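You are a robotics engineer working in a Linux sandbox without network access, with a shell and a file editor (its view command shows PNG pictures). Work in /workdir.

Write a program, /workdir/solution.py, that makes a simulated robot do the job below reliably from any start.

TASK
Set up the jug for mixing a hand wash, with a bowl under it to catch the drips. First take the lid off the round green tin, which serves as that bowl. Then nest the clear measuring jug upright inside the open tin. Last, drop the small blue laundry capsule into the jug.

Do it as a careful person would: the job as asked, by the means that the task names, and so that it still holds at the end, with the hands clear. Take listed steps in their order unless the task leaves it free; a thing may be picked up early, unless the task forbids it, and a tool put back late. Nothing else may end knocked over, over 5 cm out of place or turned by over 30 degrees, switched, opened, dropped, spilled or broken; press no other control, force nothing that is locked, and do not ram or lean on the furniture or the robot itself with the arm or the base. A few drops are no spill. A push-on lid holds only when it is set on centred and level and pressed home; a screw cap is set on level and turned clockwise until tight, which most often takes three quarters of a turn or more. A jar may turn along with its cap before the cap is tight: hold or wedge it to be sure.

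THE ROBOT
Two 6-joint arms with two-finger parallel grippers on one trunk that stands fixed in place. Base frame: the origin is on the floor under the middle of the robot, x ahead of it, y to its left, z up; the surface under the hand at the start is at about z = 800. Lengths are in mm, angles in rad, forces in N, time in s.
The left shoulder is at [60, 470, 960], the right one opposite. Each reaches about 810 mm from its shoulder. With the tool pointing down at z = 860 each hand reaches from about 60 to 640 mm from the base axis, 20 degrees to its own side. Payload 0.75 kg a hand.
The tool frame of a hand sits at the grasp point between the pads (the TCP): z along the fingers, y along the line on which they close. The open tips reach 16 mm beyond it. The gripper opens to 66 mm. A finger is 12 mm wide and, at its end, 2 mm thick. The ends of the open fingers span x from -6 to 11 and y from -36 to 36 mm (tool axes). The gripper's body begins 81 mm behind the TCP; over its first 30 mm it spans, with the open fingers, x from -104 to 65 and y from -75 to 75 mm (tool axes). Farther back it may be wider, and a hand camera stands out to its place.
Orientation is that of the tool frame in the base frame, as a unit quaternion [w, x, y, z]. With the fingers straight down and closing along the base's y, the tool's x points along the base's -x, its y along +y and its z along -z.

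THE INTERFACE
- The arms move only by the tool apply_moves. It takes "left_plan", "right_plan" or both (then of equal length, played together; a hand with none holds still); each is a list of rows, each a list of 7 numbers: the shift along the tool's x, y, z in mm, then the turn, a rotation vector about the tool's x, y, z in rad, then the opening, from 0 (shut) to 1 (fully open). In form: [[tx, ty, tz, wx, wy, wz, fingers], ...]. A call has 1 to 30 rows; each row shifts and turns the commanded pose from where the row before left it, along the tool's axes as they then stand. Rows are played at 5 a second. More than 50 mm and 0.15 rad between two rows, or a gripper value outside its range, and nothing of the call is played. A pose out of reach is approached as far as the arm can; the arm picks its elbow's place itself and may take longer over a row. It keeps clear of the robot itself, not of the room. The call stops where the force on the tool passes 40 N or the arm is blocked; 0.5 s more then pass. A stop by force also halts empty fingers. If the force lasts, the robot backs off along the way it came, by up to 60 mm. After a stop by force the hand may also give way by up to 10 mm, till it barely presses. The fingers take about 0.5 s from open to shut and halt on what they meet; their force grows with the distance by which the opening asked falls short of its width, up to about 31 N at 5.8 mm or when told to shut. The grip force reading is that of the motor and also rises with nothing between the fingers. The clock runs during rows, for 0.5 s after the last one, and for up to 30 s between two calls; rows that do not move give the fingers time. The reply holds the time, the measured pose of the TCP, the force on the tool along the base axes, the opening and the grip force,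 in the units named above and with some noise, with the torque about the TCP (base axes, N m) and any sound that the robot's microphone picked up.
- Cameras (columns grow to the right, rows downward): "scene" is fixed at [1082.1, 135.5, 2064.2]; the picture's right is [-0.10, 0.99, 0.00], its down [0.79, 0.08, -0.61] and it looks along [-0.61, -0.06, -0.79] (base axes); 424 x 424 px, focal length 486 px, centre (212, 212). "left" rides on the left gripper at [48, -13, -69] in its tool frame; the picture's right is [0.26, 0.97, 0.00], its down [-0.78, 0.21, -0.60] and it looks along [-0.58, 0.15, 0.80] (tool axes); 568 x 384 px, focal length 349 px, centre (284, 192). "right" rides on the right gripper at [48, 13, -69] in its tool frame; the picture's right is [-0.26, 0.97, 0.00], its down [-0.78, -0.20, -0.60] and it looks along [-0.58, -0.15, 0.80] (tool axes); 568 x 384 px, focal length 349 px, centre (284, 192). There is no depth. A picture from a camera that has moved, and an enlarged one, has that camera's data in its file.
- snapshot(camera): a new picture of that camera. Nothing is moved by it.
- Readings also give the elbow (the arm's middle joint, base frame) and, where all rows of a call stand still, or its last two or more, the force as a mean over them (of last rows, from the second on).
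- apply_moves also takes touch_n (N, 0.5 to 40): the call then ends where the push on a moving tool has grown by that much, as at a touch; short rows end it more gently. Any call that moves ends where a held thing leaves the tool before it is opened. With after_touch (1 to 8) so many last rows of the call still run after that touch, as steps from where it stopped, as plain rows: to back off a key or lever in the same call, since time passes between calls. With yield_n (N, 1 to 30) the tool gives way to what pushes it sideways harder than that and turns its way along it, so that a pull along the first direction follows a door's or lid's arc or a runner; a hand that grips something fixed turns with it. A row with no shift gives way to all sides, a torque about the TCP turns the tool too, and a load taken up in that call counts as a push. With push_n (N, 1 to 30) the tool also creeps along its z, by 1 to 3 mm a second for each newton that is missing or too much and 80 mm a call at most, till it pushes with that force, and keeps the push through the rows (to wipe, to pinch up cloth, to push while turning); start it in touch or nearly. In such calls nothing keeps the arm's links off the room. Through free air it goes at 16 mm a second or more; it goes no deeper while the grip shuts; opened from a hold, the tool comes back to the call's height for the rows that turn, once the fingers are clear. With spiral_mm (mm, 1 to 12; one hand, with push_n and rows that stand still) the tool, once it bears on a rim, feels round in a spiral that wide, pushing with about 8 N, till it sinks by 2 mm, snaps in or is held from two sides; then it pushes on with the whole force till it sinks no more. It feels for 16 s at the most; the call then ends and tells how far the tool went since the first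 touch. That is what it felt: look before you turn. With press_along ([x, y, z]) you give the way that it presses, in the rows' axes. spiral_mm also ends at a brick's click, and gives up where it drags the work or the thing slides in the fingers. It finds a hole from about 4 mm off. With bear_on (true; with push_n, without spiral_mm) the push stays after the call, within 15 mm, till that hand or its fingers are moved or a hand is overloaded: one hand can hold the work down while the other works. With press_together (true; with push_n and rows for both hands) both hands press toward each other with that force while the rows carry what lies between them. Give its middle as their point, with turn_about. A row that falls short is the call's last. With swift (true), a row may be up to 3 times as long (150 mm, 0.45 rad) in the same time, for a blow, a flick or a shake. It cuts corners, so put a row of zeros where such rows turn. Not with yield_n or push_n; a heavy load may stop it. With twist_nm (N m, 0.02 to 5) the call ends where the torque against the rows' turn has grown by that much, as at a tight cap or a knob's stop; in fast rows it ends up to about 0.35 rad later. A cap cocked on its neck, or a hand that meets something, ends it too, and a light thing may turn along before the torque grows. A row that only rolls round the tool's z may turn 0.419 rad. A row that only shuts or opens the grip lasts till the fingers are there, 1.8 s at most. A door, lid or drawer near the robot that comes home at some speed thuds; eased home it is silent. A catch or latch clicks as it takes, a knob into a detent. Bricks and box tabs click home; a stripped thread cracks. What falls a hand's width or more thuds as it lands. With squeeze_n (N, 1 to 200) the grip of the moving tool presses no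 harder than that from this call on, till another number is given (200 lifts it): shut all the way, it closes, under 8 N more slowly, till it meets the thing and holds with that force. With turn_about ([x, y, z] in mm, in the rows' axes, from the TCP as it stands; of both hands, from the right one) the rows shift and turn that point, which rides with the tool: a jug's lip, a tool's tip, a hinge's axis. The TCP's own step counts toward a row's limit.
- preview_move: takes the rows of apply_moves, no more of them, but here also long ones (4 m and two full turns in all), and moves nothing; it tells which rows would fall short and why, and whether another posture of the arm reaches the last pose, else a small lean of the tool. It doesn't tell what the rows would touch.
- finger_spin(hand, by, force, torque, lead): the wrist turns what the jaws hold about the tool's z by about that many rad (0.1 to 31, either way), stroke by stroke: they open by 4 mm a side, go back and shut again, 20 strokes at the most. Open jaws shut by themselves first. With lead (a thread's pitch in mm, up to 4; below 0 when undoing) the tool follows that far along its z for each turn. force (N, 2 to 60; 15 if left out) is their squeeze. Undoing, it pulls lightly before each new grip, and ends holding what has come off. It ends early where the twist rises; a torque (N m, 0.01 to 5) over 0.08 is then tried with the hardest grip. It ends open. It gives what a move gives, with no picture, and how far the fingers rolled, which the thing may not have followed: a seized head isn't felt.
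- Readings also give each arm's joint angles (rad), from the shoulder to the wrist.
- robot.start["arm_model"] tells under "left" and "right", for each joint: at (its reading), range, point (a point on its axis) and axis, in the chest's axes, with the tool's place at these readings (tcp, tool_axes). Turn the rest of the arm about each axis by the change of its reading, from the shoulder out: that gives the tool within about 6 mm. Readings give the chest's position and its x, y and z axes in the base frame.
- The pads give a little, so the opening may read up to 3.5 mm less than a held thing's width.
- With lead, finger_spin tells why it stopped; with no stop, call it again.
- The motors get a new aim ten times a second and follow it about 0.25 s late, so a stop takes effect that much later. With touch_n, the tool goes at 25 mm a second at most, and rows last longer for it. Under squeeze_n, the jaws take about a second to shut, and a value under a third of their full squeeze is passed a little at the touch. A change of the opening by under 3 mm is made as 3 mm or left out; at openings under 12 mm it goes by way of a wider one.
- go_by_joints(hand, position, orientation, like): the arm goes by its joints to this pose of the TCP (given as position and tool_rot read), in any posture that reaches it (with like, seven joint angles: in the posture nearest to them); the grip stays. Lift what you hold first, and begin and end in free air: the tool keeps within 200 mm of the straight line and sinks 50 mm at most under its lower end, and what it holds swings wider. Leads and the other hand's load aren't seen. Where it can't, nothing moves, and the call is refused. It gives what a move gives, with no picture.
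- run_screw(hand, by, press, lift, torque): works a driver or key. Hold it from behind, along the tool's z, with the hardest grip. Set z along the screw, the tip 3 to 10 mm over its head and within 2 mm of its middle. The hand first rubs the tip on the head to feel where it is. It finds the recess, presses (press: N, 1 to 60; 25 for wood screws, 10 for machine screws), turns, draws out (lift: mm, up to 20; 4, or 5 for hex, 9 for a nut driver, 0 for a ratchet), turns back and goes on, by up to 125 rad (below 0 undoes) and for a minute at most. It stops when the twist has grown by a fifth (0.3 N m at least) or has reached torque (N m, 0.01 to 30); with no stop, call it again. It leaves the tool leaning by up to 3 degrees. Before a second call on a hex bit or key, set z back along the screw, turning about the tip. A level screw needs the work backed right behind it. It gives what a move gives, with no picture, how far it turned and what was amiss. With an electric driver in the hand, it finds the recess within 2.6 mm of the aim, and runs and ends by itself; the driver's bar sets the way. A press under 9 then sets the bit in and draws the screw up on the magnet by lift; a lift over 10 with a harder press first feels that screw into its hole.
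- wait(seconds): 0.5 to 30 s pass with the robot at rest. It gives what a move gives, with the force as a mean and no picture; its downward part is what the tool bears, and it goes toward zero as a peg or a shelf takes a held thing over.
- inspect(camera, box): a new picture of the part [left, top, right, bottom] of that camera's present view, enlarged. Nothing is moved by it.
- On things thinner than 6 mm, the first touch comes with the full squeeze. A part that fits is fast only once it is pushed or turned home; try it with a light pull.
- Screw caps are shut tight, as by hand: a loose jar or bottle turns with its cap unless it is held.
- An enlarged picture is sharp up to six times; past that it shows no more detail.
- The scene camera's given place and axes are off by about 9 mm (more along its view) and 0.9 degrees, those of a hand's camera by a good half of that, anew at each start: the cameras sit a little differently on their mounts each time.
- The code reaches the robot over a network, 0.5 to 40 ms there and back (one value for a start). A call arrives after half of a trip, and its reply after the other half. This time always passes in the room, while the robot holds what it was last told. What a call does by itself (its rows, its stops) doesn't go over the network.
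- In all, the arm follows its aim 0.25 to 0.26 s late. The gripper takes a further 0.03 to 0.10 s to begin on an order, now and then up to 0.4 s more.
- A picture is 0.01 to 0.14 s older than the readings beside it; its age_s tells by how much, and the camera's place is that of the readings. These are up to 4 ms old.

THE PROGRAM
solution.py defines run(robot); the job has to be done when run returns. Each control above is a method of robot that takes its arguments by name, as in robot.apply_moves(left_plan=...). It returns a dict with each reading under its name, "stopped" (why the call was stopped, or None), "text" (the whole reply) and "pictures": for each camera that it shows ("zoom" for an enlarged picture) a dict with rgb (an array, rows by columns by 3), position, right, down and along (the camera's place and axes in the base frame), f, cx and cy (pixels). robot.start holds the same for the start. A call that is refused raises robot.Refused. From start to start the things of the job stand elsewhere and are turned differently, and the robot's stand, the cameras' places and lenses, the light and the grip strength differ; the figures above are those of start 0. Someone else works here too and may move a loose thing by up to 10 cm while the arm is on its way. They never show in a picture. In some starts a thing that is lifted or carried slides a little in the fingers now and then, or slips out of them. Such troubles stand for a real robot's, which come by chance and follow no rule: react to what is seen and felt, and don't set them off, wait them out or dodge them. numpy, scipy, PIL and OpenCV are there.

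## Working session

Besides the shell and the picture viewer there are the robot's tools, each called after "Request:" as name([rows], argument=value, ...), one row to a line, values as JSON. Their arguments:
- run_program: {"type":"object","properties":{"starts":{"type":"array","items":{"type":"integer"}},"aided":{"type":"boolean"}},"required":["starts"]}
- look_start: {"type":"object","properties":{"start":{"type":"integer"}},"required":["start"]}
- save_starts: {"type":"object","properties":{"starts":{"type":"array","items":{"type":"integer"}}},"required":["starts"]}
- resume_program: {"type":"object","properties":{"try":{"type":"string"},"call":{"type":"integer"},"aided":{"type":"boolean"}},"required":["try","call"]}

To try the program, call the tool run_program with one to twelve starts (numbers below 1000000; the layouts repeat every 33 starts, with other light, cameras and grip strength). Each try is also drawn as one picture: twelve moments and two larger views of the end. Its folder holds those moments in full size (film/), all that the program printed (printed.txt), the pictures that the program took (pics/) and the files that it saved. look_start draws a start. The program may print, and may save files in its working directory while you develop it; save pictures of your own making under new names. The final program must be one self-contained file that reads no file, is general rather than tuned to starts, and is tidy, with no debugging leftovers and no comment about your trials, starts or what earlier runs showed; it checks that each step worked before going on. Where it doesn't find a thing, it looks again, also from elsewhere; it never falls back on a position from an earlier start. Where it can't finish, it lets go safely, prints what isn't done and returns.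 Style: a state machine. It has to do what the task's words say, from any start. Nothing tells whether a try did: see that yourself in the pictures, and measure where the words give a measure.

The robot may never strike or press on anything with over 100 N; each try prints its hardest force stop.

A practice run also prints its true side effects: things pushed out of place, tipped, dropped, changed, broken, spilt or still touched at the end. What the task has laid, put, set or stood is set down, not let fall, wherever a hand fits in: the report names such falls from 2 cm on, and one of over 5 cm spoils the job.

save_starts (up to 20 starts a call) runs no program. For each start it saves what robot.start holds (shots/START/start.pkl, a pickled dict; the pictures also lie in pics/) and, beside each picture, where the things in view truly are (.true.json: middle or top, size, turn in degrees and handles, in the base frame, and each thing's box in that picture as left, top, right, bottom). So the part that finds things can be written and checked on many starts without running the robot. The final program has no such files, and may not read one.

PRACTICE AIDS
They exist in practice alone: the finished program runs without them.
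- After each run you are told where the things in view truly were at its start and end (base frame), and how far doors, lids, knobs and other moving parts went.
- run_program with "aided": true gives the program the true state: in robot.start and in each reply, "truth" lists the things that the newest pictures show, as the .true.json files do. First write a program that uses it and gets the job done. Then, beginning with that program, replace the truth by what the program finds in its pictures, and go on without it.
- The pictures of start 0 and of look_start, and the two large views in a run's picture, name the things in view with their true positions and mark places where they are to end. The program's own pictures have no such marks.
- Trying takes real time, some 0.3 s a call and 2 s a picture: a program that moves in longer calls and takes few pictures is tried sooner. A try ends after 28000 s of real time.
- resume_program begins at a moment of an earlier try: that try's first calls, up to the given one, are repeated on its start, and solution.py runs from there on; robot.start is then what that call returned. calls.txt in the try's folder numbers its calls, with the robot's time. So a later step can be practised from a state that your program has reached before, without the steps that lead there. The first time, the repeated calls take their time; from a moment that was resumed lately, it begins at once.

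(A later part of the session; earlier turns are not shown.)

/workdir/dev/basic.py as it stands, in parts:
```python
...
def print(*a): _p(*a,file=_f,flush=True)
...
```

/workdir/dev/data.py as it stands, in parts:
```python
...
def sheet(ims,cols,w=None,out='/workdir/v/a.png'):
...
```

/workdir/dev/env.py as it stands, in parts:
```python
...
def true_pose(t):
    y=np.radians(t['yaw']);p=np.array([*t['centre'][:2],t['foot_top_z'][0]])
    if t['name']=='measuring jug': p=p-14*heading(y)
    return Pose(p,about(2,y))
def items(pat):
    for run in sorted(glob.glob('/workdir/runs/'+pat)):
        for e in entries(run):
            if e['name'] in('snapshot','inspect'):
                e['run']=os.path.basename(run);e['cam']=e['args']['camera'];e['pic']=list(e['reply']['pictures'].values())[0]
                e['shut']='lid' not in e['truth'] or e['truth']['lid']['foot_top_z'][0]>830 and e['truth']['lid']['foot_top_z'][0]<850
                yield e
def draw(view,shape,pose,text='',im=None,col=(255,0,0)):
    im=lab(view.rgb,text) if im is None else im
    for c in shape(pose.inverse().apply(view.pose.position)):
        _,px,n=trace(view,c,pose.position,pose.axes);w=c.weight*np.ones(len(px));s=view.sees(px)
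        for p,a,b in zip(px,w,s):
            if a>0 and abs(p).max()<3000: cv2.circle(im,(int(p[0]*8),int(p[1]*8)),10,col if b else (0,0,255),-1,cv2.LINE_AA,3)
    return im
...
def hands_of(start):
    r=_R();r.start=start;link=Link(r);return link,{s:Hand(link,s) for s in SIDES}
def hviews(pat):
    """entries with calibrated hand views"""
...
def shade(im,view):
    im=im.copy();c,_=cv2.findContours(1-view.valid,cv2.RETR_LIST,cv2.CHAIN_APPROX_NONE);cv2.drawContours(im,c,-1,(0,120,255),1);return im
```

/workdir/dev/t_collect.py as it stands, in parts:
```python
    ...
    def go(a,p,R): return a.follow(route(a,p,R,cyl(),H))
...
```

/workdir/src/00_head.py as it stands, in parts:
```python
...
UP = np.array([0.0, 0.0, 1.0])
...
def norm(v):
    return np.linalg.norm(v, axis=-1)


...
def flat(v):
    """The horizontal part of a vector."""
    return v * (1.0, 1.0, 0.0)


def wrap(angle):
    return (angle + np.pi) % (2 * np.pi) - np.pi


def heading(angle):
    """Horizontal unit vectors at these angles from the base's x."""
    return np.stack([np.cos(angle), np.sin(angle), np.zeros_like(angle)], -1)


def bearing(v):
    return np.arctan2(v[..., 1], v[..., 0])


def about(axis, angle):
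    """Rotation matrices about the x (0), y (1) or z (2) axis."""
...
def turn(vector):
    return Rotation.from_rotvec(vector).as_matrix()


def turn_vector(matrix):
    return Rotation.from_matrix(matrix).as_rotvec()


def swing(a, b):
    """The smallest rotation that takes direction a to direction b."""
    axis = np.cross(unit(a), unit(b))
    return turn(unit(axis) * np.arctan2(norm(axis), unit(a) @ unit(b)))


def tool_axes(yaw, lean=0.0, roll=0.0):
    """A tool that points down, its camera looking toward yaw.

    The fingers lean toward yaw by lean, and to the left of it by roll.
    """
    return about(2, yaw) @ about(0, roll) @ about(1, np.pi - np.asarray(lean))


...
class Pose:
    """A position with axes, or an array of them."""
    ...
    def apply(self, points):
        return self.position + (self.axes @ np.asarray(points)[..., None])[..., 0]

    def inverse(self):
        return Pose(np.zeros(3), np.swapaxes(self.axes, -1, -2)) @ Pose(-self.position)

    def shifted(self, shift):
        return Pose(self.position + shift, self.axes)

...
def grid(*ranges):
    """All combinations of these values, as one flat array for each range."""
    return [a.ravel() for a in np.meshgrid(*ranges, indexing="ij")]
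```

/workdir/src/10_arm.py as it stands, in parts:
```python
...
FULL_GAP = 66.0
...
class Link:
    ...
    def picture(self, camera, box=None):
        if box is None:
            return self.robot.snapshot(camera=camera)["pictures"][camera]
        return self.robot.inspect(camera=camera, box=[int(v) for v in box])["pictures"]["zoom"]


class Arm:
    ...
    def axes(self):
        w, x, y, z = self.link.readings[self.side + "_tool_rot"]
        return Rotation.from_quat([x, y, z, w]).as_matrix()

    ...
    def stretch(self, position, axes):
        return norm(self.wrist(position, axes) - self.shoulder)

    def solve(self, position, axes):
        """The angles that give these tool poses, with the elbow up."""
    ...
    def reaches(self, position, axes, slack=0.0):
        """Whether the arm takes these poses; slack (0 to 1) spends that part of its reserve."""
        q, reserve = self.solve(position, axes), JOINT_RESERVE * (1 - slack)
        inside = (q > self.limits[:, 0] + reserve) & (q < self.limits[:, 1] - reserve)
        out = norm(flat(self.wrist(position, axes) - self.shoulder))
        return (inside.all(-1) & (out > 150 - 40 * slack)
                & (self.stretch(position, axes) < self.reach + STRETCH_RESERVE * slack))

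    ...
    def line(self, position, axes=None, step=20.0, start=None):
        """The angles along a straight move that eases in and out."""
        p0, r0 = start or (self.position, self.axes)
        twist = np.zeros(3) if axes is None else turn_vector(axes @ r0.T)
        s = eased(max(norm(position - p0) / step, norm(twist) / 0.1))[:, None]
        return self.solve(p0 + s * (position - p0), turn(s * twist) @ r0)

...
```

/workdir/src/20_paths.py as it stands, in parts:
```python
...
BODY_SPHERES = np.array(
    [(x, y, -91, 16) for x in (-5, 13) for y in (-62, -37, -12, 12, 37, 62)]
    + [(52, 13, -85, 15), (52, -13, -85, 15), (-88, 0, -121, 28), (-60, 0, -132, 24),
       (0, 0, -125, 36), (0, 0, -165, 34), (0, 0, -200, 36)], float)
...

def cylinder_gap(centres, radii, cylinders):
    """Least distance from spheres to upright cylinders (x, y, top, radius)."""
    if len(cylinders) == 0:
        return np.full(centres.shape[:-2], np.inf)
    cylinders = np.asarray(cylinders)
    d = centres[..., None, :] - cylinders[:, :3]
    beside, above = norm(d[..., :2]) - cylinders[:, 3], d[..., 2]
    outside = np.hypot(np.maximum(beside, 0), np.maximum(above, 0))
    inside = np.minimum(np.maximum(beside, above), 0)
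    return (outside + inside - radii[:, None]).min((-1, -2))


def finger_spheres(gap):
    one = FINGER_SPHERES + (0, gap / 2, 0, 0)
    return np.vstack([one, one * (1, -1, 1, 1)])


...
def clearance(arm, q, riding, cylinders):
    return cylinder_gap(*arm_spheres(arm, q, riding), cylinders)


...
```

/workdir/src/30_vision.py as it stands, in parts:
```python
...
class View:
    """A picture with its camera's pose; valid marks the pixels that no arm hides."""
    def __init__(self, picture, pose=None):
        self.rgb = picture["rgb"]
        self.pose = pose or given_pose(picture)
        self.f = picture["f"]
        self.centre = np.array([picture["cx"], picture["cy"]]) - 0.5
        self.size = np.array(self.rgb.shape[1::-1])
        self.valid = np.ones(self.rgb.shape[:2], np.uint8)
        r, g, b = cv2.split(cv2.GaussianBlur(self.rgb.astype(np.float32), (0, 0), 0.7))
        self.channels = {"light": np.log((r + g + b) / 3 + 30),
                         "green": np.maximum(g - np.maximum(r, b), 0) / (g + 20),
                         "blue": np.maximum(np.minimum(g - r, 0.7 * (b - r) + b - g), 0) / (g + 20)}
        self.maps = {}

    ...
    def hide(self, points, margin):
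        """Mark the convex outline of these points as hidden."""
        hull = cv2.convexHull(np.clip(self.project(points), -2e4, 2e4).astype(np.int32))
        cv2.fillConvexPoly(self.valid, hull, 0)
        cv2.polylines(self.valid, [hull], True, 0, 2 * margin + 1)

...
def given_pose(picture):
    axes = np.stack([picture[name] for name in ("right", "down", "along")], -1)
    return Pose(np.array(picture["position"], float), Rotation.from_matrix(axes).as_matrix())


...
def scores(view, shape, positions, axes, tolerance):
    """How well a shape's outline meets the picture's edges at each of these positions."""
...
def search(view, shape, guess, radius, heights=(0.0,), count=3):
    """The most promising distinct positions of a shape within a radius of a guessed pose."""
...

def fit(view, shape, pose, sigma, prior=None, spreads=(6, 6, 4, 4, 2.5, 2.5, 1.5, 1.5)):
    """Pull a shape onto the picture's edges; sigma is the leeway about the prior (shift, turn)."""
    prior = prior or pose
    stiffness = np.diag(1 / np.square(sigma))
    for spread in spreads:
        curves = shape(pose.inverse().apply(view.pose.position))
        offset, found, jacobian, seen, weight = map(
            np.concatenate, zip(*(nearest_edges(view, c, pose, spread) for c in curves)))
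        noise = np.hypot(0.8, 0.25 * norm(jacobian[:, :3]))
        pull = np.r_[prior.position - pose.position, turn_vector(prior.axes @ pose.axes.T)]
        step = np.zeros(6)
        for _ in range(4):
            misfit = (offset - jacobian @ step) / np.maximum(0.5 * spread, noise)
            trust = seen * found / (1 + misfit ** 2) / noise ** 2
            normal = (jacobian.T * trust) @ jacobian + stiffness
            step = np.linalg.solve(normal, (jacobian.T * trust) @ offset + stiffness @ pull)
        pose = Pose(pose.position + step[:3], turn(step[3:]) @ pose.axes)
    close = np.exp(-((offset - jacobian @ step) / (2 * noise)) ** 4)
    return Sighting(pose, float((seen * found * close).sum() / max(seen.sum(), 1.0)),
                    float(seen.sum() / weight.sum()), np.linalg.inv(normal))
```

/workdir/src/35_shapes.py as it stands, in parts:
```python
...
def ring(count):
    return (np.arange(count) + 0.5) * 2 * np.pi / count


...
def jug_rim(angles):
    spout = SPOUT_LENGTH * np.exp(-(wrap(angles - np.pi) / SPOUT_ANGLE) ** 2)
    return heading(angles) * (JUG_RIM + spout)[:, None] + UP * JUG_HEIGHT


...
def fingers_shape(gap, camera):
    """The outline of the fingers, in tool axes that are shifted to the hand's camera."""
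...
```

```bash
cd /workdir && cat > src/37_things.py <<'E'


# ---------------------------------------------------------------- things

def beads(count, radius, z, size):
    """A level ring of spheres."""
    return np.c_[radius * heading(ring(count)) + z * UP, np.full(count, size)]


@dataclass(frozen=True, eq=False)
class Kind:
    """What a thing looks like, and spheres along its edges that stand for its bulk."""
    name: str
    spheres: np.ndarray
    shape: object
    round_shape: object = None      # the same from all sides, for things whose yaw matters
    yaws: object = ()
    foot: float = 0.0               # height of its foot above the table
    least_support: float = 0.62

    @property
    def radius(self):
        return (norm(self.spheres[:, :2]) + self.spheres[:, 3]).max()

    @property
    def height(self):
        return (self.spheres[:, 2] + self.spheres[:, 3]).max()


LID = Kind("lid", np.vstack([beads(20, LID_RADIUS - 8, 8, 8), beads(6, 35, 8, 8), (0, 0, 23, 11)]), lid_shape)
SEATED_LID = replace(LID, shape=seated_lid_shape, foot=LID_SEAT)
TIN = Kind("tin", beads(28, TIN_RADIUS - 3, TIN_HEIGHT - 3, 4), open_tin_shape)
JUG = Kind("jug", np.vstack([np.c_[jug_rim(ring(30)), np.full(30, 2.0)], beads(14, JUG_FOOT - 3, 3, 3),
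                             [(74, 0, 130, 10), (91, 0, 128, 10), (92, 0, 86, 10), (92, 0, 44, 10)]]),
           jug_shape, round_jug_shape, ring(36), least_support=0.55)
CAPSULE = Kind("capsule", beads(4, 16, 10, 10), capsule_shape, round_capsule_shape, ring(24)[:12])


@dataclass(frozen=True)
class Thing:
    kind: Kind
    pose: Pose

    @property
    def position(self):
        return self.pose.position

    @property
    def cylinders(self):
        """Upright cylinders (x, y, top, radius) that stand for the thing as an obstacle."""
        radii = self.kind.spheres[:, 3:]
        return np.c_[self.pose.apply(self.kind.spheres[:, :3]) + radii * UP, radii]


def leeway(kind, tilt=0.08):
    return [30.0, 30.0, 10.0, tilt, tilt, 0.3 if kind.round_shape else 0.001]


def best_of(sightings):
    return max(sightings, key=lambda s: s.support * min(s.seen + 0.3, 1), default=None)


def locate(view, kind, place, radius):
    """The best sighting of a thing of unknown yaw that stands within a radius of a place."""
    guess = Pose(flat(place) + (TABLE + kind.foot) * UP)
    sightings = []
    for pose in search(view, kind.round_shape or kind.shape, guess, radius, (-9, 0, 9)):
        if kind.round_shape:
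            pose = fit(view, kind.round_shape, pose, leeway(kind)).pose
            turned = [pose @ Pose(np.zeros(3), about(2, yaw)) for yaw in kind.yaws]
            pose = max(turned, key=lambda p: scores(view, kind.shape, p.position[None], p.axes, 1)[0])
        sightings.append(fit(view, kind.shape, pose, leeway(kind)))
    return best_of(sightings)


def track(view, thing, radius, tilt=0.04):
    """The best sighting of a thing within a radius of where it is expected."""
    guesses = [thing.pose] + search(view, thing.kind.shape, thing.pose, radius, (-5, 0, 5), count=2)
    return best_of(fit(view, thing.kind.shape, pose, leeway(thing.kind, tilt), thing.pose) for pose in guesses)


def is_clear(sighting, kind, seen=0.3):
    return sighting is not None and sighting.support > kind.least_support and sighting.seen > seen
E
sed -i 's/spreads=(6, 6, 4, 4, 2.5, 2.5, 1.5, 1.5)/spreads=(10, 8, 6, 6, 4, 4, 2.5, 2.5, 1.5, 1.5)/' src/30_vision.py
cat > src/40_hand.py <<'E'


# ---------------------------------------------------------------- hands

# Corners of a finger in tool axes; y counts from its pad.
FINGER_CORNERS = np.array(
    [(x, y, z) for xs, ys, z in (((-2.3, 7.8), (0, 1), 16), ((-21, 20), (24,), -36),
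                                 ((-26, 25), (6, 28), -52), ((-24, 27), (7, 28), -63))
     for x in xs for y in ys], float)


class Hand(Arm):
    """An arm with its camera. It learns by how much its wrist's joints are off their readings."""

    def __init__(self, link, side):
        super().__init__(link, side)
        self.given_mount = Pose(self.position, self.axes).inverse() @ given_pose(link.robot.start["pictures"][side])
        self.mount = self.given_mount
        self.offsets = np.zeros(3)
        self.offset_covariance = np.diag([0.04, 0.03, 0.055]) ** 2

    @staticmethod
    def wrist_joints(q):
        """The axes of the wrist's three joints, as columns."""
        rolled = about(2, q[0]) @ about(1, q[1] + q[2]) @ about(2, q[3])
        return np.c_[rolled[:, 2], rolled[:, 1], (rolled @ about(1, q[4]))[:, 2]]

    def skewed(self, pose, sign=1):
        """The true pose for a reading or, with sign -1, the reading for a true pose."""
        joints = self.wrist_joints(self.solve(pose.position, pose.axes))
        return Pose(pose.position, turn(sign * joints @ self.offsets) @ pose.axes)

    @property
    def tool(self):
        return self.skewed(Pose(self.position, self.axes))

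    def tool_in(self, view):
        return view.pose @ self.mount.inverse()

    def calibrate(self, picture):
        """Find where the camera sits from the outline of the fingers. Tells whether it was clear."""
        camera = Pose(self.given_mount.position)
        fingers = fit(View(picture, self.given_mount), fingers_shape(self.gap, camera.position), camera,
                      [4.0] * 3 + [0.006] * 3, spreads=(30, 30, 20, 12, 8, 4, 2, 2))
        if fingers.support > 0.75:
            self.mount = camera @ fingers.pose.inverse() @ self.given_mount
        return fingers.support > 0.75

    def view(self, picture):
        tool = self.skewed(given_pose(picture) @ self.given_mount.inverse())
        view = View(picture, tool @ self.mount)
        for sign in (1, -1):
            view.hide(tool.apply((FINGER_CORNERS + (0, self.gap / 2, 0)) * (1, sign, 1)), 4)
        return view

    def look(self):
        return self.view(self.link.picture(self.side))

    def level_by(self, view, sighting):
        """Learn from the apparent tilt of a thing, unless it truly leans, and correct the view."""
        pose, before = sighting.pose, self.tool_in(view)
        joints = self.wrist_joints(self.angles)
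        tilt = turn_vector(swing(pose.axes[:, 2], UP))[:2]
        covariance = self.offset_covariance + np.eye(3) * 0.003 ** 2
        spread = joints[:2] @ covariance @ joints[:2].T + 3 * sighting.covariance[3:5, 3:5] + np.eye(2) * 0.008 ** 2
        if tilt @ np.linalg.solve(spread, tilt) > 4.0 ** 2:
            return pose
        gain = covariance @ joints[:2].T @ np.linalg.inv(spread)
        self.offsets = self.offsets + gain @ tilt
        self.offset_covariance = covariance - gain @ joints[:2] @ covariance
        correction = Pose(before.position, turn(joints @ gain @ tilt) @ before.axes) @ before.inverse()
        view.pose = correction @ view.pose
        return correction @ pose
E
cat > dev/x.py <<'E'
from env import *
rng=np.random.default_rng(0);R={}
for e in hviews(sys.argv[1]):
    if e['cam']=='scene' or e['tag'] in('fingers','held lid'): continue
    n=e['tag'];v=e['view'];T=true_pose(e['truth'][n]);h=e['hand']
    kind={'measuring jug':JUG,'laundry capsule':CAPSULE,'lid':LID,'mending tin':SEATED_LID if e['shut'] else TIN}[n];T=T.shifted(kind.foot*UP)
    t=time.time();pl=T.position+rng.uniform(-50,50,3);s=locate(v,kind,pl,130);t=time.time()-t
    p=h.level_by(v,s) if is_clear(s,kind) else s.pose
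    o=[]
    for k in (LID,SEATED_LID,TIN,JUG,CAPSULE):
        if k is not kind:
            x=locate(v,k,T.position,60);o.append(f"{k.name}{int(k.foot)} {x.support:.2f}/{x.seen:.1f}" if x and x.support>.4 and x.seen>.3 else '')
    print(e['run'][4:],e['n'],kind.name,int(kind.foot),p.position-T.position,'tilt %.1f'%np.degrees(p.tilt),'yaw %.0f'%np.degrees(wrap(p.yaw-T.yaw)) if kind.round_shape else '','%.2f/%.1f'%(s.support,s.seen),'%.1fs'%t,*o)
E
python3 dev/x.py '009_start2*' > /tmp/a.txt & python3 dev/x.py '009_start31' ; wait; cat /tmp/a.txt
```

```text
start31 13 lid 46 [-0.8 -0.2 -2.4] tilt 0.1  0.87/0.7 0.7s lid0 0.88/0.7 tin0 0.57/0.8  
start31 15 lid 46 [-2.4 -2.3 -0.8] tilt 0.2  0.90/0.8 0.6s lid0 0.91/0.8 tin0 0.56/0.8  
start31 17 lid 46 [-2.9 -0.8 -2.5] tilt 0.3  0.92/0.7 0.6s lid0 0.92/0.7 tin0 0.52/0.7  
start31 20 lid 46 [ 2.8  1.4 -0.7] tilt 0.8  0.90/0.9 0.6s lid0 0.77/0.9 tin0 0.56/0.9  
start31 22 jug 0 [-5.2  1.  -4.5] tilt 0.3 yaw 0 0.95/0.6 1.2s    
start31 25 jug 0 [-2.7 -1.5  0.4] tilt 0.1 yaw -0 0.96/0.8 1.0s    
start31 27 jug 0 [-3.8 -1.1  0.6] tilt 0.1 yaw -1 0.96/0.6 1.4s    
start31 29 jug 0 [1.3 0.  0.8] tilt 0.3 yaw 1 0.53/0.9 1.0s    
start31 32 lid 46 [-11.9   3.7  -1.9] tilt 0.6  0.90/0.9 0.6s lid0 0.90/0.9 tin0 0.61/0.9  
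start31 34 lid 46 [-9.9 -0.8 -3.8] tilt 0.6  0.91/0.8 0.5s lid0 0.67/0.9 tin0 0.61/0.8  
start31 36 lid 46 [-6.3  5.4  1. ] tilt 0.4  0.81/1.0 0.5s lid0 0.72/1.0 tin0 0.58/1.0  
start31 38 lid 46 [-7.1 -0.9 -8.4] tilt 0.1  0.82/1.0 0.5s lid0 0.82/1.0 tin0 0.61/1.0 jug0 0.44/1.0 
start31 41 jug 0 [-0.7 -2.1  5.2] tilt 0.3 yaw -1 0.95/0.6 1.0s    
start31 45 jug 0 [-4.3 -2.7 -0.3] tilt 0.3 yaw -1 0.96/0.8 1.2s    
start31 48 jug 0 [ 2.  -3.2  8.1] tilt 0.0 yaw -1 0.95/0.6 1.1s    
start31 51 jug 0 [-4.8 -2.5 -0. ] tilt 0.2 yaw -1 0.88/0.7 1.2s    
start31 54 capsule 0 [ 0.4 -1.9  5.9] tilt 0.3 yaw -1 0.93/1.0 0.4s    
start31 56 capsule 0 [ -1.1   0.1 -11.2] tilt 16.9 yaw -6 0.72/1.0 0.4s    
start31 85 tin 0 [-4.  -2.4 -3.9] tilt 0.4  0.80/0.6 1.3s    
start31 87 tin 0 [-1.1 -2.5 -3.3] tilt 0.5  0.77/0.7 1.3s    
start31 89 tin 0 [-3.4 -1.9 -3.6] tilt 0.5  0.79/1.0 1.2s   jug0 0.48/0.9 
start31 94 tin 0 [-5.4  1.3 -0.2] tilt 0.3  0.77/0.7 1.2s    
start31 97 tin 0 [-1.3  0.   1.7] tilt 0.6  0.76/0.9 1.2s    
start31 99 tin 0 [3.3 0.8 4.1] tilt 0.6  0.80/0.6 1.2s    
start31 101 lid 0 [ 1.3 -3.   7.1] tilt 0.5  0.92/0.8 0.5s lid46 0.92/0.8 tin0 0.59/0.9  
start2 12 jug 0 [-4.  -8.9  0.7] tilt 0.2 yaw 0 0.82/0.9 1.2s    
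start2 14 jug 0 [-5.6 -9.2 -0.6] tilt 0.1 yaw -0 0.78/1.0 1.1s    
start2 16 jug 0 [-3.3 -8.4 -0.4] tilt 0.1 yaw -0 0.80/0.7 1.1s    
start2 18 jug 0 [-2.9 -6.5 -2.1] tilt 0.2 yaw 0 0.96/0.8 1.3s   tin0 0.44/0.8 
start2 20 capsule 0 [-2.4 -2.3  1.2] tilt 0.4 yaw 0 0.93/1.0 0.5s    
start2 22 capsule 0 [ 0.5 -1.  -0.6] tilt 1.6 yaw 0 0.94/1.0 0.5s    
start2 25 lid 46 [1.6 0.5 1.1] tilt 0.1  0.92/0.9 0.6s lid0 0.92/0.9 tin0 0.60/0.9  
start2 27 lid 46 [ 2.1 -1.4  1.9] tilt 0.1  0.93/0.6 0.6s lid0 0.93/0.6 tin0 0.52/0.6  
start2 29 lid 46 [ 2.2 -1.8  1.2] tilt 0.1  0.92/0.8 0.6s lid0 0.92/0.8 tin0 0.64/0.8  
start2 31 lid 46 [ 1.4 -3.5  1.9] tilt 0.0  0.95/0.7 0.6s lid0 0.95/0.7 tin0 0.54/0.7  
start2 34 jug 0 [-2.7 -3.1 -0.1] tilt 0.0 yaw 0 0.94/0.7 1.1s    
start2 36 jug 0 [-1.2 -3.8  1.1] tilt 0.1 yaw -0 0.90/0.7 1.0s    
start2 39 jug 0 [ 1.  -2.5  1.8] tilt 0.1 yaw -0 0.97/0.9 1.0s   tin0 0.53/0.9 
start2 41 jug 0 [-2.2 -0.2  1.9] tilt 0.1 yaw 0 0.87/0.6 1.0s    
start2 44 capsule 0 [ 2.9 -1.8  0.5] tilt 0.9 yaw -1 0.94/1.0 0.4s    
start2 46 capsule 0 [ 3.6 -2.9  1.9] tilt 3.2 yaw -1 0.94/1.0 0.4s    
start2 73 tin 0 [ -2.3 -11.   -1.3] tilt 0.3  0.86/0.9 1.2s  lid46 0.44/0.9  
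start2 76 tin 0 [-0.5  0.3 -3.4] tilt 0.4  0.82/0.9 1.3s    
start2 78 tin 0 [ 2.4 -3.3 -1.5] tilt 0.1  0.79/0.8 1.3s    
start2 81 tin 0 [-1.8 -3.1 -4.3] tilt 0.1  0.77/0.8 1.2s   jug0 0.57/0.8 
start2 83 lid 0 [ 0.3 -0.3  1.4] tilt 0.2  0.95/0.9 0.5s lid46 0.85/0.9 tin0 0.65/0.9  
start22 13 lid 46 [-2.1  2.5  2.6] tilt 0.1  0.90/0.7 0.6s lid0 0.90/0.6 tin0 0.48/0.7  
start22 15 lid 46 [-2.5  5.1  5.8] tilt 0.4  0.92/0.6 0.6s lid0 0.43/0.6 tin0 0.50/0.6  
start22 18 lid 46 [-3.5 -0.6 -1.4] tilt 0.5  0.89/0.6 0.6s lid0 0.89/0.6 tin0 0.57/0.6  
start22 20 lid 46 [-5.5 -2.1  3.3] tilt 0.3  0.93/0.7 0.6s lid0 0.95/0.7 tin0 0.64/0.7  
start22 22 jug 0 [-8.5 -0.1 -3.1] tilt 0.4 yaw 1 0.95/1.0 1.0s   tin0 0.56/1.0 
start22 24 jug 0 [-4.1 -4.7  0.1] tilt 0.3 yaw 1 0.80/0.9 1.2s   tin0 0.55/0.9 
start22 26 jug 0 [-5.5 -4.1 -1.3] tilt 0.2 yaw 1 0.89/0.9 1.2s   tin0 0.54/0.9 
start22 28 jug 0 [-2.8 -3.  -0.6] tilt 0.1 yaw 1 0.83/0.9 1.0s   tin0 0.47/0.9 
start22 30 capsule 0 [-0.  -0.   1.6] tilt 6.1 yaw -179 0.91/0.9 0.4s    
start22 32 capsule 0 [-1.3  2.  -1.4] tilt 4.2 yaw -178 0.89/1.0 0.4s    
start22 35 lid 46 [-2.8  4.  -1.2] tilt 0.2  0.94/0.6 0.6s lid0 0.94/0.6 tin0 0.60/0.5  
start22 37 lid 46 [ 0.5  4.6 -1.4] tilt 0.5  0.95/0.8 0.6s lid0 0.95/0.8 tin0 0.56/0.8  
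start22 40 lid 46 [-8.2 10.5  3. ] tilt 0.6  0.91/1.0 0.5s lid0 0.92/1.0 tin0 0.61/1.0  
start22 42 lid 46 [0.1 9.5 0.8] tilt 0.2  0.85/0.9 0.5s lid0 0.83/0.9 tin0 0.61/0.9  
start22 72 tin 0 [-4.4 -3.4 -1.4] tilt 0.1  0.87/1.0 1.2s  lid46 0.46/1.0  
start22 74 tin 0 [-2.8 -0.5 -3.9] tilt 0.4  0.85/1.0 1.2s  lid46 0.45/1.0  
start22 76 tin 0 [ 1.9 -0.8  6. ] tilt 0.5  0.76/0.8 1.2s    
start22 79 tin 0 [-7.3 15.5 -2.6] tilt 0.7  0.81/0.9 1.2s   jug0 0.61/0.9 
start22 81 tin 0 [-0.2  5.7 -3. ] tilt 0.1  0.88/0.8 1.2s  lid46 0.40/0.9  
start22 83 tin 0 [-2.5  2.8 -2.7] tilt 0.2  0.86/0.7 1.2s   jug0 0.45/0.4 
start22 86 lid 0 [-4.5  2.6 -0. ] tilt 0.5  0.94/0.9 0.5s lid46 0.65/0.9 tin0 0.42/0.8  
start29 12 jug 0 [ 1.  -1.5 -3.7] tilt 0.1 yaw 1 0.86/0.7 1.0s    
start29 15 jug 0 [-1.  -5.3  1. ] tilt 0.3 yaw -1 0.92/0.8 1.0s    
start29 18 jug 0 [ 3.4 -4.9  1.5] tilt 0.0 yaw -0 0.77/0.8 1.0s    
start29 20 jug 0 [ 0.8 -5.3  1.5] tilt 0.1 yaw 0 0.95/0.8 1.2s    
start29 23 lid 46 [ 0.5 -0.2  0.4] tilt 0.2  0.91/0.9 0.6s lid0 0.92/0.9 tin0 0.60/0.9  
start29 25 lid 46 [-0.5 -3.5  1.4] tilt 0.8  0.92/1.0 0.6s lid0 0.93/1.0 tin0 0.64/1.0 jug0 0.43/0.9 
start29 27 lid 46 [ 1.2 -3.6  1.6] tilt 0.3  0.91/1.0 0.6s lid0 0.88/1.0 tin0 0.63/1.0 jug0 0.52/1.0 
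start29 29 lid 46 [ 0.8 -2.   1. ] tilt 0.3  0.94/0.9 0.6s lid0 0.94/0.9 tin0 0.58/0.9  
start29 31 jug 0 [ 1.8 -3.3 -0.8] tilt 0.1 yaw 1 0.96/0.8 1.2s   tin0 0.55/0.7 
start29 33 jug 0 [ 3.5 -2.2 -1.1] tilt 0.2 yaw 1 0.71/0.9 1.0s    
start29 35 jug 0 [ 2.8 -3.9 -3.3] tilt 0.3 yaw 0 0.91/0.8 1.0s    
start29 38 jug 0 [ 1.5 -4.  -2.9] tilt 0.1 yaw 1 0.90/1.0 1.0s   tin0 0.55/1.0 
start29 40 capsule 0 [-0.3 -4.2 -1.3] tilt 0.3 yaw 1 0.93/1.0 0.4s    
start29 42 capsule 0 [-1.5 -0.7 -0.7] tilt 1.4 yaw -1 0.92/1.0 0.4s    
start29 80 tin 0 [-0.7 -3.3 -3.4] tilt 0.2  0.81/0.9 1.2s   jug0 0.66/0.8 
start29 83 tin 0 [ 1.6 -5.4 -3.1] tilt 0.2  0.82/0.8 1.2s    
start29 85 tin 0 [ 1.6 -1.8 -3.7] tilt 0.2  0.81/0.8 1.2s    
start29 87 lid 0 [ 4.3 -2.8  2.2] tilt 0.4  0.95/0.8 0.5s lid46 0.88/0.8 tin0 0.62/0.7  
```

```bash
cd /workdir && ls src && cat > dev/y.py <<'E'
from env import *
ims=[]
for run,ids in (('009_start31',{29:JUG,56:CAPSULE,87:TIN,38:TIN}),('009_start29',{80:JUG}),('009_start22',{79:JUG})):
  for e in hviews(run):
    if e['n'] in ids:
        k=ids[e['n']];v=e['view'];T=true_pose(e['truth'][e['tag']]);s=locate(v,k,T.position,60)
        ims.append(shade(draw(v,k.shape,s.pose,f"{e['n']} {k.name} {s.support:.2f} z{s.pose.position[2]:.0f} t{np.degrees(s.pose.tilt):.0f}"),v))
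sheet(ims,3)
E
python3 dev/y.py
```

```text
00_head.py
10_arm.py
20_paths.py
30_vision.py
35_shapes.py
37_things.py
40_hand.py
```

View /workdir/v/a.png

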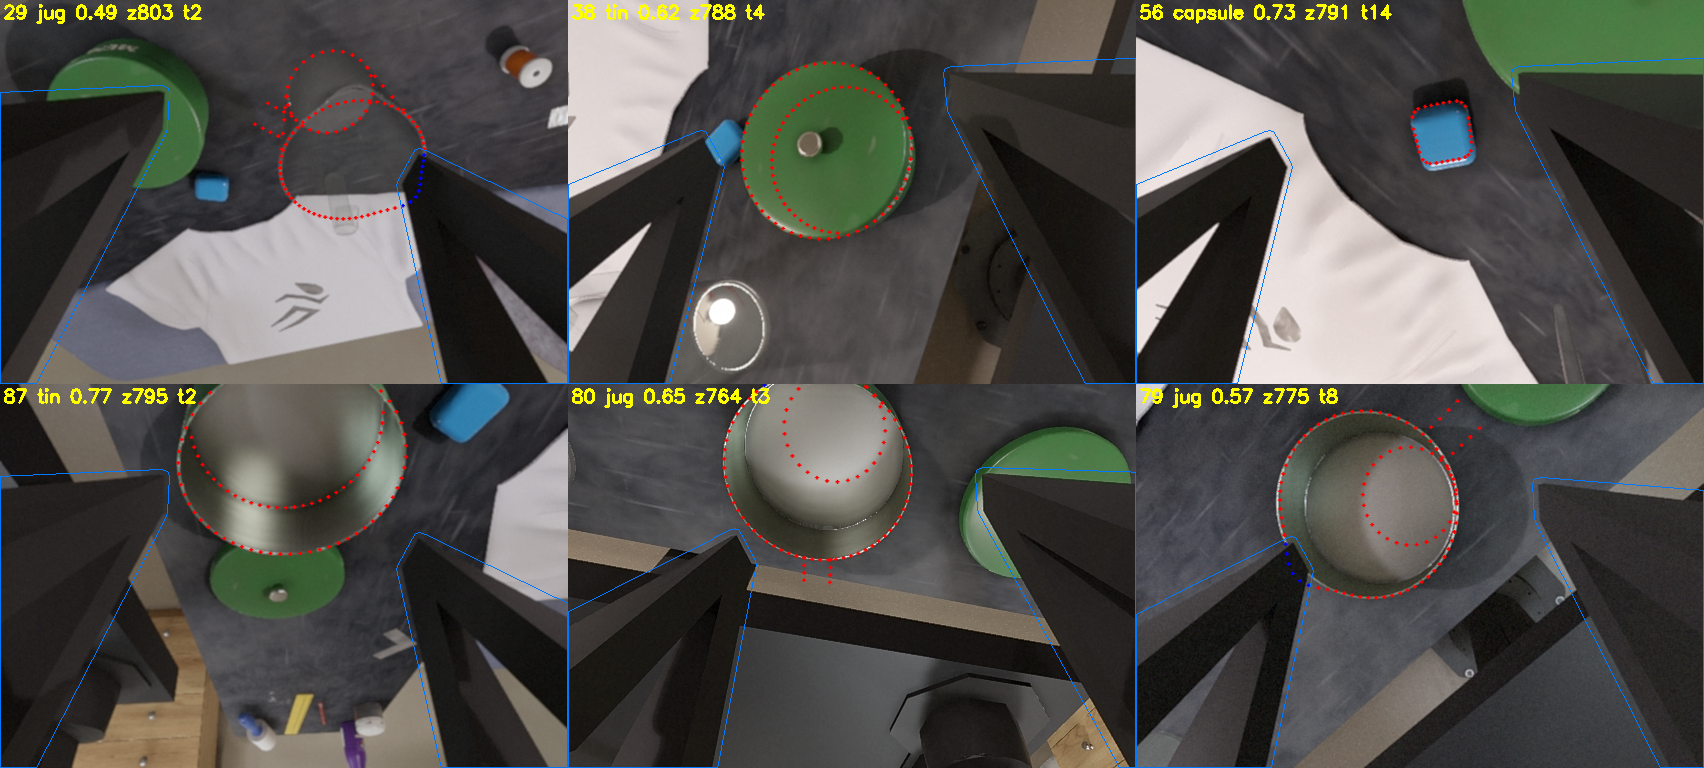

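```bash
cd /workdir && python3 - <<'E'
s=open('src/30_vision.py').read()
s=s.replace('''        self.channels = {"light": np.log((r + g + b) / 3 + 30),
                         "green": np.maximum(g - np.maximum(r, b), 0) / (g + 20),
                         "blue": np.maximum(np.minimum(g - r, 0.7 * (b - r) + b - g), 0) / (g + 20)}''',
'''        blue = np.maximum(np.minimum(g - r, 0.7 * (b - r) + b - g), 0) / (g + 20)
        highlight = cv2.getStructuringElement(cv2.MORPH_ELLIPSE, (15, 15))
        self.channels = {"light": np.log((r + g + b) / 3 + 30),
                         "green": np.maximum(g - np.maximum(r, b), 0) / (g + 20),
                         "blue": cv2.morphologyEx(blue, cv2.MORPH_CLOSE, highlight)}''')
open('src/30_vision.py','w').write(s)
E
cat > src/50_plans.py <<'E'


# ---------------------------------------------------------------- planning

PAD_X = 2.5                 # the pads' middle lies this far along the tool's x
CARRY_HEIGHT = 78.0         # of a carried thing's foot above the table
HAND_CLEARANCE = 12.0
HAND_SPHERES = np.vstack([BODY_SPHERES, finger_spheres(FULL_GAP)])


@dataclass(frozen=True)
class Grip:
    """The ways to hold a kind of thing."""
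    grasps: Pose            # of the tool, in the thing's axes
    costs: np.ndarray
    open_gap: float
    held_gaps: tuple        # the opening reads between these while it is held
    squeeze: float
    tolerance: tuple        # of the aim: along the pads, across them and in height

    @property
    def spheres(self):
        return np.vstack([BODY_SPHERES, finger_spheres(self.open_gap)])


def pinch(contact, axes, depth):
    """Tool poses that have a point between the pads, at this depth along the tool's z."""
    return Pose(contact - axes @ (PAD_X, 0, depth), axes)


def knob_grip():
    yaw, lean = grid(ring(24), np.linspace(-0.6, 0.45, 8))
    return Grip(pinch(KNOB_HEIGHT * UP, tool_axes(yaw, lean), 6.0), 4 * (lean + 0.1) ** 2,
                56.0, (14.0, 24.0), 200.0, (3.0, 4.0, 3.0))


def rim_grip():
    """A pinch of the jug's wall, away from its handle and its spout."""
    away = np.linspace(0.6, 2.35, 11)
    azimuth, side, lean = grid(np.r_[away, -away], (1.0, -1.0), np.linspace(-0.9, 0.3, 13))
    taper = (JUG_RIM - JUG_FOOT) / JUG_HEIGHT
    contact = heading(azimuth) * (JUG_RIM - 16 * taper) + (JUG_HEIGHT - 16) * UP
    grasps = pinch(contact, tool_axes(azimuth - side * np.pi / 2, lean, -side * taper), 5.0)
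    costs = np.where(lean > -0.2, 10, 3) * (lean + 0.2) ** 2 + 0.6 * (abs(azimuth) - 1.6) ** 2
    return Grip(grasps, costs, 44.0, (0.8, 9.0), 200.0, (6.0, 3.0, 4.0))


def capsule_grip():
    yaw, lean = grid(ring(32) - np.pi / 32, np.linspace(-0.9, 0.75, 12))
    costs = 2.5 * (lean + 0.1) ** 2 + 0.25 * wrap(4 * yaw) ** 2 + 0.2 * np.sin(yaw) ** 2
    return Grip(pinch(9.5 * UP, tool_axes(yaw, lean), 9.5), costs, 60.0, (20.0, 52.0), 8.0, (4.0, 5.0, 3.0))


GRIPS = {"lid": knob_grip(), "jug": rim_grip(), "capsule": capsule_grip()}


@dataclass(frozen=True)
class Plan:
    """Which hand takes a thing how, and the pose in which the thing is to be let go."""
    hand: Hand
    thing: Thing
    grasp: Pose
    goal: Pose
    cost: float

    @property
    def grip(self):
        return GRIPS[self.thing.kind.name]


def cheapest(plans):
    return min(filter(None, plans), key=lambda plan: plan.cost, default=None)


def effort(hand, tools, rise, spheres, cylinders, slack):
    """What it costs a hand to take these poses and rise from them; infinite where it can't."""
    costs = np.full(len(tools.position), np.inf)
    above = tools.position + rise * UP
    able = hand.reaches(tools.position, tools.axes, slack) & hand.reaches(above, tools.axes, slack)
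    q = hand.solve(tools.position[able], tools.axes[able])
    room = clearance(hand, q, spheres, cylinders)
    strain = np.maximum(hand.stretch(above[able], tools.axes[able]) - hand.reach + 50, 0) / 50
    twist = np.maximum(abs(q[:, 5]) - 2.6, 0) + np.maximum(abs(q[:, 3]) - 0.8, 0)
    costs[able] = np.where(room < HAND_CLEARANCE * (1 - 0.6 * slack), np.inf,
                           strain ** 2 + twist + 3 * np.maximum(1 - room / 45, 0) ** 2)
    return costs


def picking_costs(hand, thing, cylinders, rise, slack):
    grip = GRIPS[thing.kind.name]
    return grip.costs + effort(hand, thing.pose @ grip.grasps, rise, grip.spheres, cylinders, slack)


def carried(pose):
    return Pose(flat(pose.position) + (TABLE + CARRY_HEIGHT) * UP, pose.axes)


def load_spheres(kind, grasp):
    """The spheres of a held thing in the tool's axes."""
    return np.c_[grasp.inverse().apply(kind.spheres[:, :3]), kind.spheres[:, 3]]


def can_carry(plan, cylinders):
    """Whether the hand can take the thing straight to its goal."""
    start, end = carried(plan.thing.pose) @ plan.grasp, carried(plan.goal) @ plan.grasp
    path = plan.hand.line(end.position, end.axes, start=(start.position, start.axes))
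    riding = np.vstack([BODY_SPHERES, load_spheres(plan.thing.kind, plan.grasp)])
    return (abs(np.diff(path, axis=0)).max(initial=0) < 0.4
            and plan.hand.reaches(*plan.hand.pose(path), 0.95).all()
            and clearance(plan.hand, path, riding, cylinders).min() > HAND_CLEARANCE)


def plan_move(hand, thing, spots, cylinders, slack, goal_costs=lambda goals: 0.0):
    """The best way for a hand to stand a thing upright on the first of these spots that it can."""
    grip = GRIPS[thing.kind.name]
    picking = picking_costs(hand, thing, cylinders, TABLE + CARRY_HEIGHT - thing.position[2], slack)
    usable = np.argsort(picking)[:min(np.isfinite(picking).sum(), 200)]
    if len(usable) == 0:
        return None
    index, extra = grid(usable, np.linspace(-1.2, 1.2, 9))
    for spot in spots:
        swept = bearing(spot - hand.shoulder) - bearing(thing.position - hand.shoulder)
        goals = Pose(np.tile(spot, (len(index), 1)), about(2, thing.pose.yaw + swept + extra))
        costs = (picking[index] + 0.3 * (swept + extra) ** 2 + goal_costs(goals)
                 + effort(hand, goals @ grip.grasps[index], CARRY_HEIGHT, grip.spheres, cylinders, slack))
        for i in np.argsort(costs)[:min(np.isfinite(costs).sum(), 15)]:
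            plan = Plan(hand, thing, grip.grasps[index[i]], goals[i], costs[i])
            if can_carry(plan, cylinders):
                return plan
    return None


def drop_pose(hand, jug, slack):
    """The best pose of the tool in the jug's mouth, and its cost."""
    yaw, lean, depth = grid(ring(24), np.linspace(-0.9, 0.9, 13), (25.0, 15.0, 5.0))
    tools = jug.pose @ pinch((JUG_HEIGHT - depth)[:, None] * UP, tool_axes(yaw, lean), 9.5)
    spheres = np.vstack([BODY_SPHERES, finger_spheres(50.0)])
    costs = (lean ** 2 - 0.04 * depth + 0.1 * hand.solve(tools.position, tools.axes)[:, 5] ** 2
             + effort(hand, tools, 60.0, spheres, jug.cylinders, slack))
    return tools[np.argmin(costs)], costs.min()


def plan_drop(hand, capsule, jug, cylinders, slack):
    """The best way for a hand to bring the capsule into the jug's mouth."""
    tool, cost = drop_pose(hand, jug, slack)
    costs = cost + picking_costs(hand, capsule, cylinders, 60.0, slack)
    grasp = GRIPS["capsule"].grasps[np.argmin(costs)]
    return Plan(hand, capsule, grasp, tool @ grasp.inverse(), costs.min()) if np.isfinite(costs.min()) else None
E
python3 - <<'E'
s=open('/workdir/src/20_paths.py').read()
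a=s.index('def cylinder_gap');b=s.index('def finger_spheres')
s=s[:a]+'''def cylinder_gap(centres, radii, cylinders):
    """Least distance from spheres to upright cylinders (x, y, top, radius)."""
    x, y, z = np.moveaxis(centres, -1, 0).astype(np.float32, order="C")
    least = np.full(x.shape, np.inf, np.float32)
    for cx, cy, top, radius in np.asarray(cylinders, np.float32):
        beside, above = np.sqrt((x - cx) ** 2 + (y - cy) ** 2) - radius, z - top
        outside = np.sqrt(np.maximum(beside, 0) ** 2 + np.maximum(above, 0) ** 2)
        least = np.minimum(least, outside + np.minimum(np.maximum(beside, above), 0))
    return (least - radii).min(-1)


'''+s[b:]
open('/workdir/src/20_paths.py','w').write(s)
E
cat >> dev/env.py <<'E'
def shot(s):
    st=pickle.load(open(f'/workdir/shots/{s}/start.pkl','rb'));tr={}
    for f in glob.glob(f'/workdir/shots/{s}/pics/*.true.json'):
        t=json.load(open(f));tr.update({t['name']:t for t in (t if isinstance(t,list) else t['things'])})
    return st,{n:true_pose(t) for n,t in tr.items() if 'yaw' in t}
def show(p):
    if not p: return '      ---      '
    T=p.thing.pose@p.grasp;q=p.hand.solve(T.position,T.axes)
    return f"{p.hand.side[0]} c{p.cost:4.1f} l{np.arcsin(-T.axes[2,0])*-1:5.2f} az{np.degrees(bearing(p.grasp.position)):4.0f} q5 {q[5]:4.1f}"
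E
cat > dev/t_plan.py <<'E'
from env import *
for s in range(33):
    st,P=shot(s);link,H=hands_of(st);t=time.time()
    tin=Thing(TIN,P['mending tin']);jug=Thing(JUG,P['measuring jug']);cap=Thing(CAPSULE,P['laundry capsule'])
    for sl in (0,.5,.9):
        pj=cheapest(plan_move(h,jug,[tin.position+4*UP],np.vstack([tin.cylinders,cap.cylinders]),sl) for h in H.values())
        if pj: break
    nest=Thing(JUG,pj.goal if pj else tin.pose)
    for s2 in (0,.5,.9):
        pc=cheapest(plan_drop(h,cap,nest,np.vstack([tin.cylinders,nest.cylinders]),s2) for h in H.values())
        if pc: break
    print(s,sl,show(pj),'|',s2,show(pc),'%.1fs'%(time.time()-t))
E
python3 dev/t_plan.py
```

```text
0 0 r c 0.0 l 0.20 az  98 q5  1.4 | 0 r c 1.0 l-0.15 az   0 q5 -0.2 0.0s
1 0 r c 0.7 l 0.60 az  90 q5 -2.3 | 0.9 r c 7.0 l 0.75 az 124 q5 -1.4 0.1s
2 0 r c 0.0 l 0.20 az -98 q5 -2.0 | 0 r c 2.1 l-0.45 az 180 q5 -0.3 0.0s
3 0 r c 0.8 l 0.60 az -99 q5 -2.5 | 0.5 r c 4.7 l-0.60 az  -0 q5  1.5 0.1s
4 0 l c 0.3 l 0.50 az  80 q5 -1.8 | 0 l c 2.1 l 0.15 az   0 q5  1.9 0.0s
5 0 l c 0.0 l 0.20 az -88 q5 -0.0 | 0 l c 1.2 l 0.30 az   0 q5 -1.2 0.0s
6 0 r c 0.3 l 0.50 az  89 q5  2.1 | 0 r c 1.7 l-0.30 az -90 q5 -0.3 0.0s
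7 0 l c 0.0 l 0.20 az -91 q5  2.5 | 0 r c 3.5 l 0.60 az-101 q5  1.4 0.0s
8 0 r c 0.0 l 0.20 az -98 q5 -2.1 | 0 r c 0.9 l 0.30 az   0 q5  2.0 0.0s
9 0 l c 0.1 l 0.20 az  81 q5 -2.6 | 0 r c 5.9 l 0.75 az-146 q5  1.6 0.0s
10 0 r c 0.4 l 0.50 az  90 q5 -2.5 | 0 r c 1.2 l 0.30 az 180 q5  1.1 0.0s
11 0 l c 0.0 l 0.20 az  91 q5 -1.3 | 0 l c 2.9 l 0.60 az -79 q5 -1.3 0.0s
12 0 l c 0.5 l 0.60 az -99 q5 -1.7 | 0.5 l c 2.3 l 0.15 az 180 q5  2.1 0.0s
13 0 r c 0.0 l 0.20 az -98 q5 -2.1 | 0 r c 0.9 l 0.30 az 180 q5 -2.3 0.0s
14 0 r c 1.0 l 0.70 az  89 q5 -2.0 | 0 r c 1.8 l-0.15 az -11 q5  0.8 0.0s
15 0 r c 0.1 l 0.30 az 118 q5  2.5 | 0 r c 1.8 l 0.45 az   0 q5  1.5 0.0s
16 0.9       ---       | 0.5 r c 5.2 l 0.60 az  22 q5 -2.0 0.0s
17 0 r c 0.0 l 0.20 az  98 q5  1.9 | 0 r c 0.9 l 0.30 az 180 q5  2.2 0.0s
18 0 r c 2.3 l 0.80 az  89 q5 -2.4 | 0.9       ---       0.1s
19 0 r c 0.3 l 0.40 az  80 q5 -2.5 | 0 r c 1.1 l 0.30 az   0 q5  2.2 0.0s
20 0 l c 0.5 l 0.50 az -89 q5 -2.3 | 0.5 l c 3.4 l 0.60 az 101 q5 -2.0 0.1s
21 0 l c 0.1 l 0.40 az  89 q5  2.4 | 0 l c 1.6 l 0.15 az 180 q5 -2.4 0.0s
22 0 l c 0.3 l 0.40 az  70 q5 -1.9 | 0 l c 1.8 l 0.15 az   0 q5  1.7 0.0s
23 0 l c 0.3 l 0.40 az -89 q5 -0.9 | 0 l c 1.7 l 0.15 az   0 q5 -1.8 0.0s
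24 0 r c 0.3 l 0.40 az  79 q5  2.0 | 0 r c 2.4 l 0.45 az   0 q5  1.4 0.0s
25 0 l c 1.9 l 0.80 az  79 q5 -1.4 | 0.9       ---       0.0s
26 0 l c 0.4 l 0.50 az  90 q5 -1.9 | 0 r c 4.4 l 0.75 az  79 q5  2.0 0.0s
27 0 r c 1.0 l 0.70 az-120 q5 -2.4 | 0.5 r c 6.7 l 0.90 az 135 q5 -2.1 0.0s
28 0 l c 0.5 l 0.60 az  90 q5 -1.4 | 0.5 l c 2.6 l 0.30 az   0 q5 -1.8 0.0s
29 0 r c 0.2 l 0.40 az 100 q5 -2.2 | 0 r c 1.7 l 0.45 az -79 q5  1.2 0.0s
30 0 l c 1.0 l 0.70 az -89 q5  2.1 | 0.5 l c 4.2 l 0.45 az -79 q5 -2.1 0.0s
31 0 l c 0.8 l 0.60 az  99 q5  2.2 | 0.5 r c 5.5 l 0.60 az-112 q5  1.3 0.0s
32 0 r c 0.0 l 0.20 az  91 q5  2.5 | 0 r c 1.0 l-0.15 az   0 q5  0.2 0.0s
```

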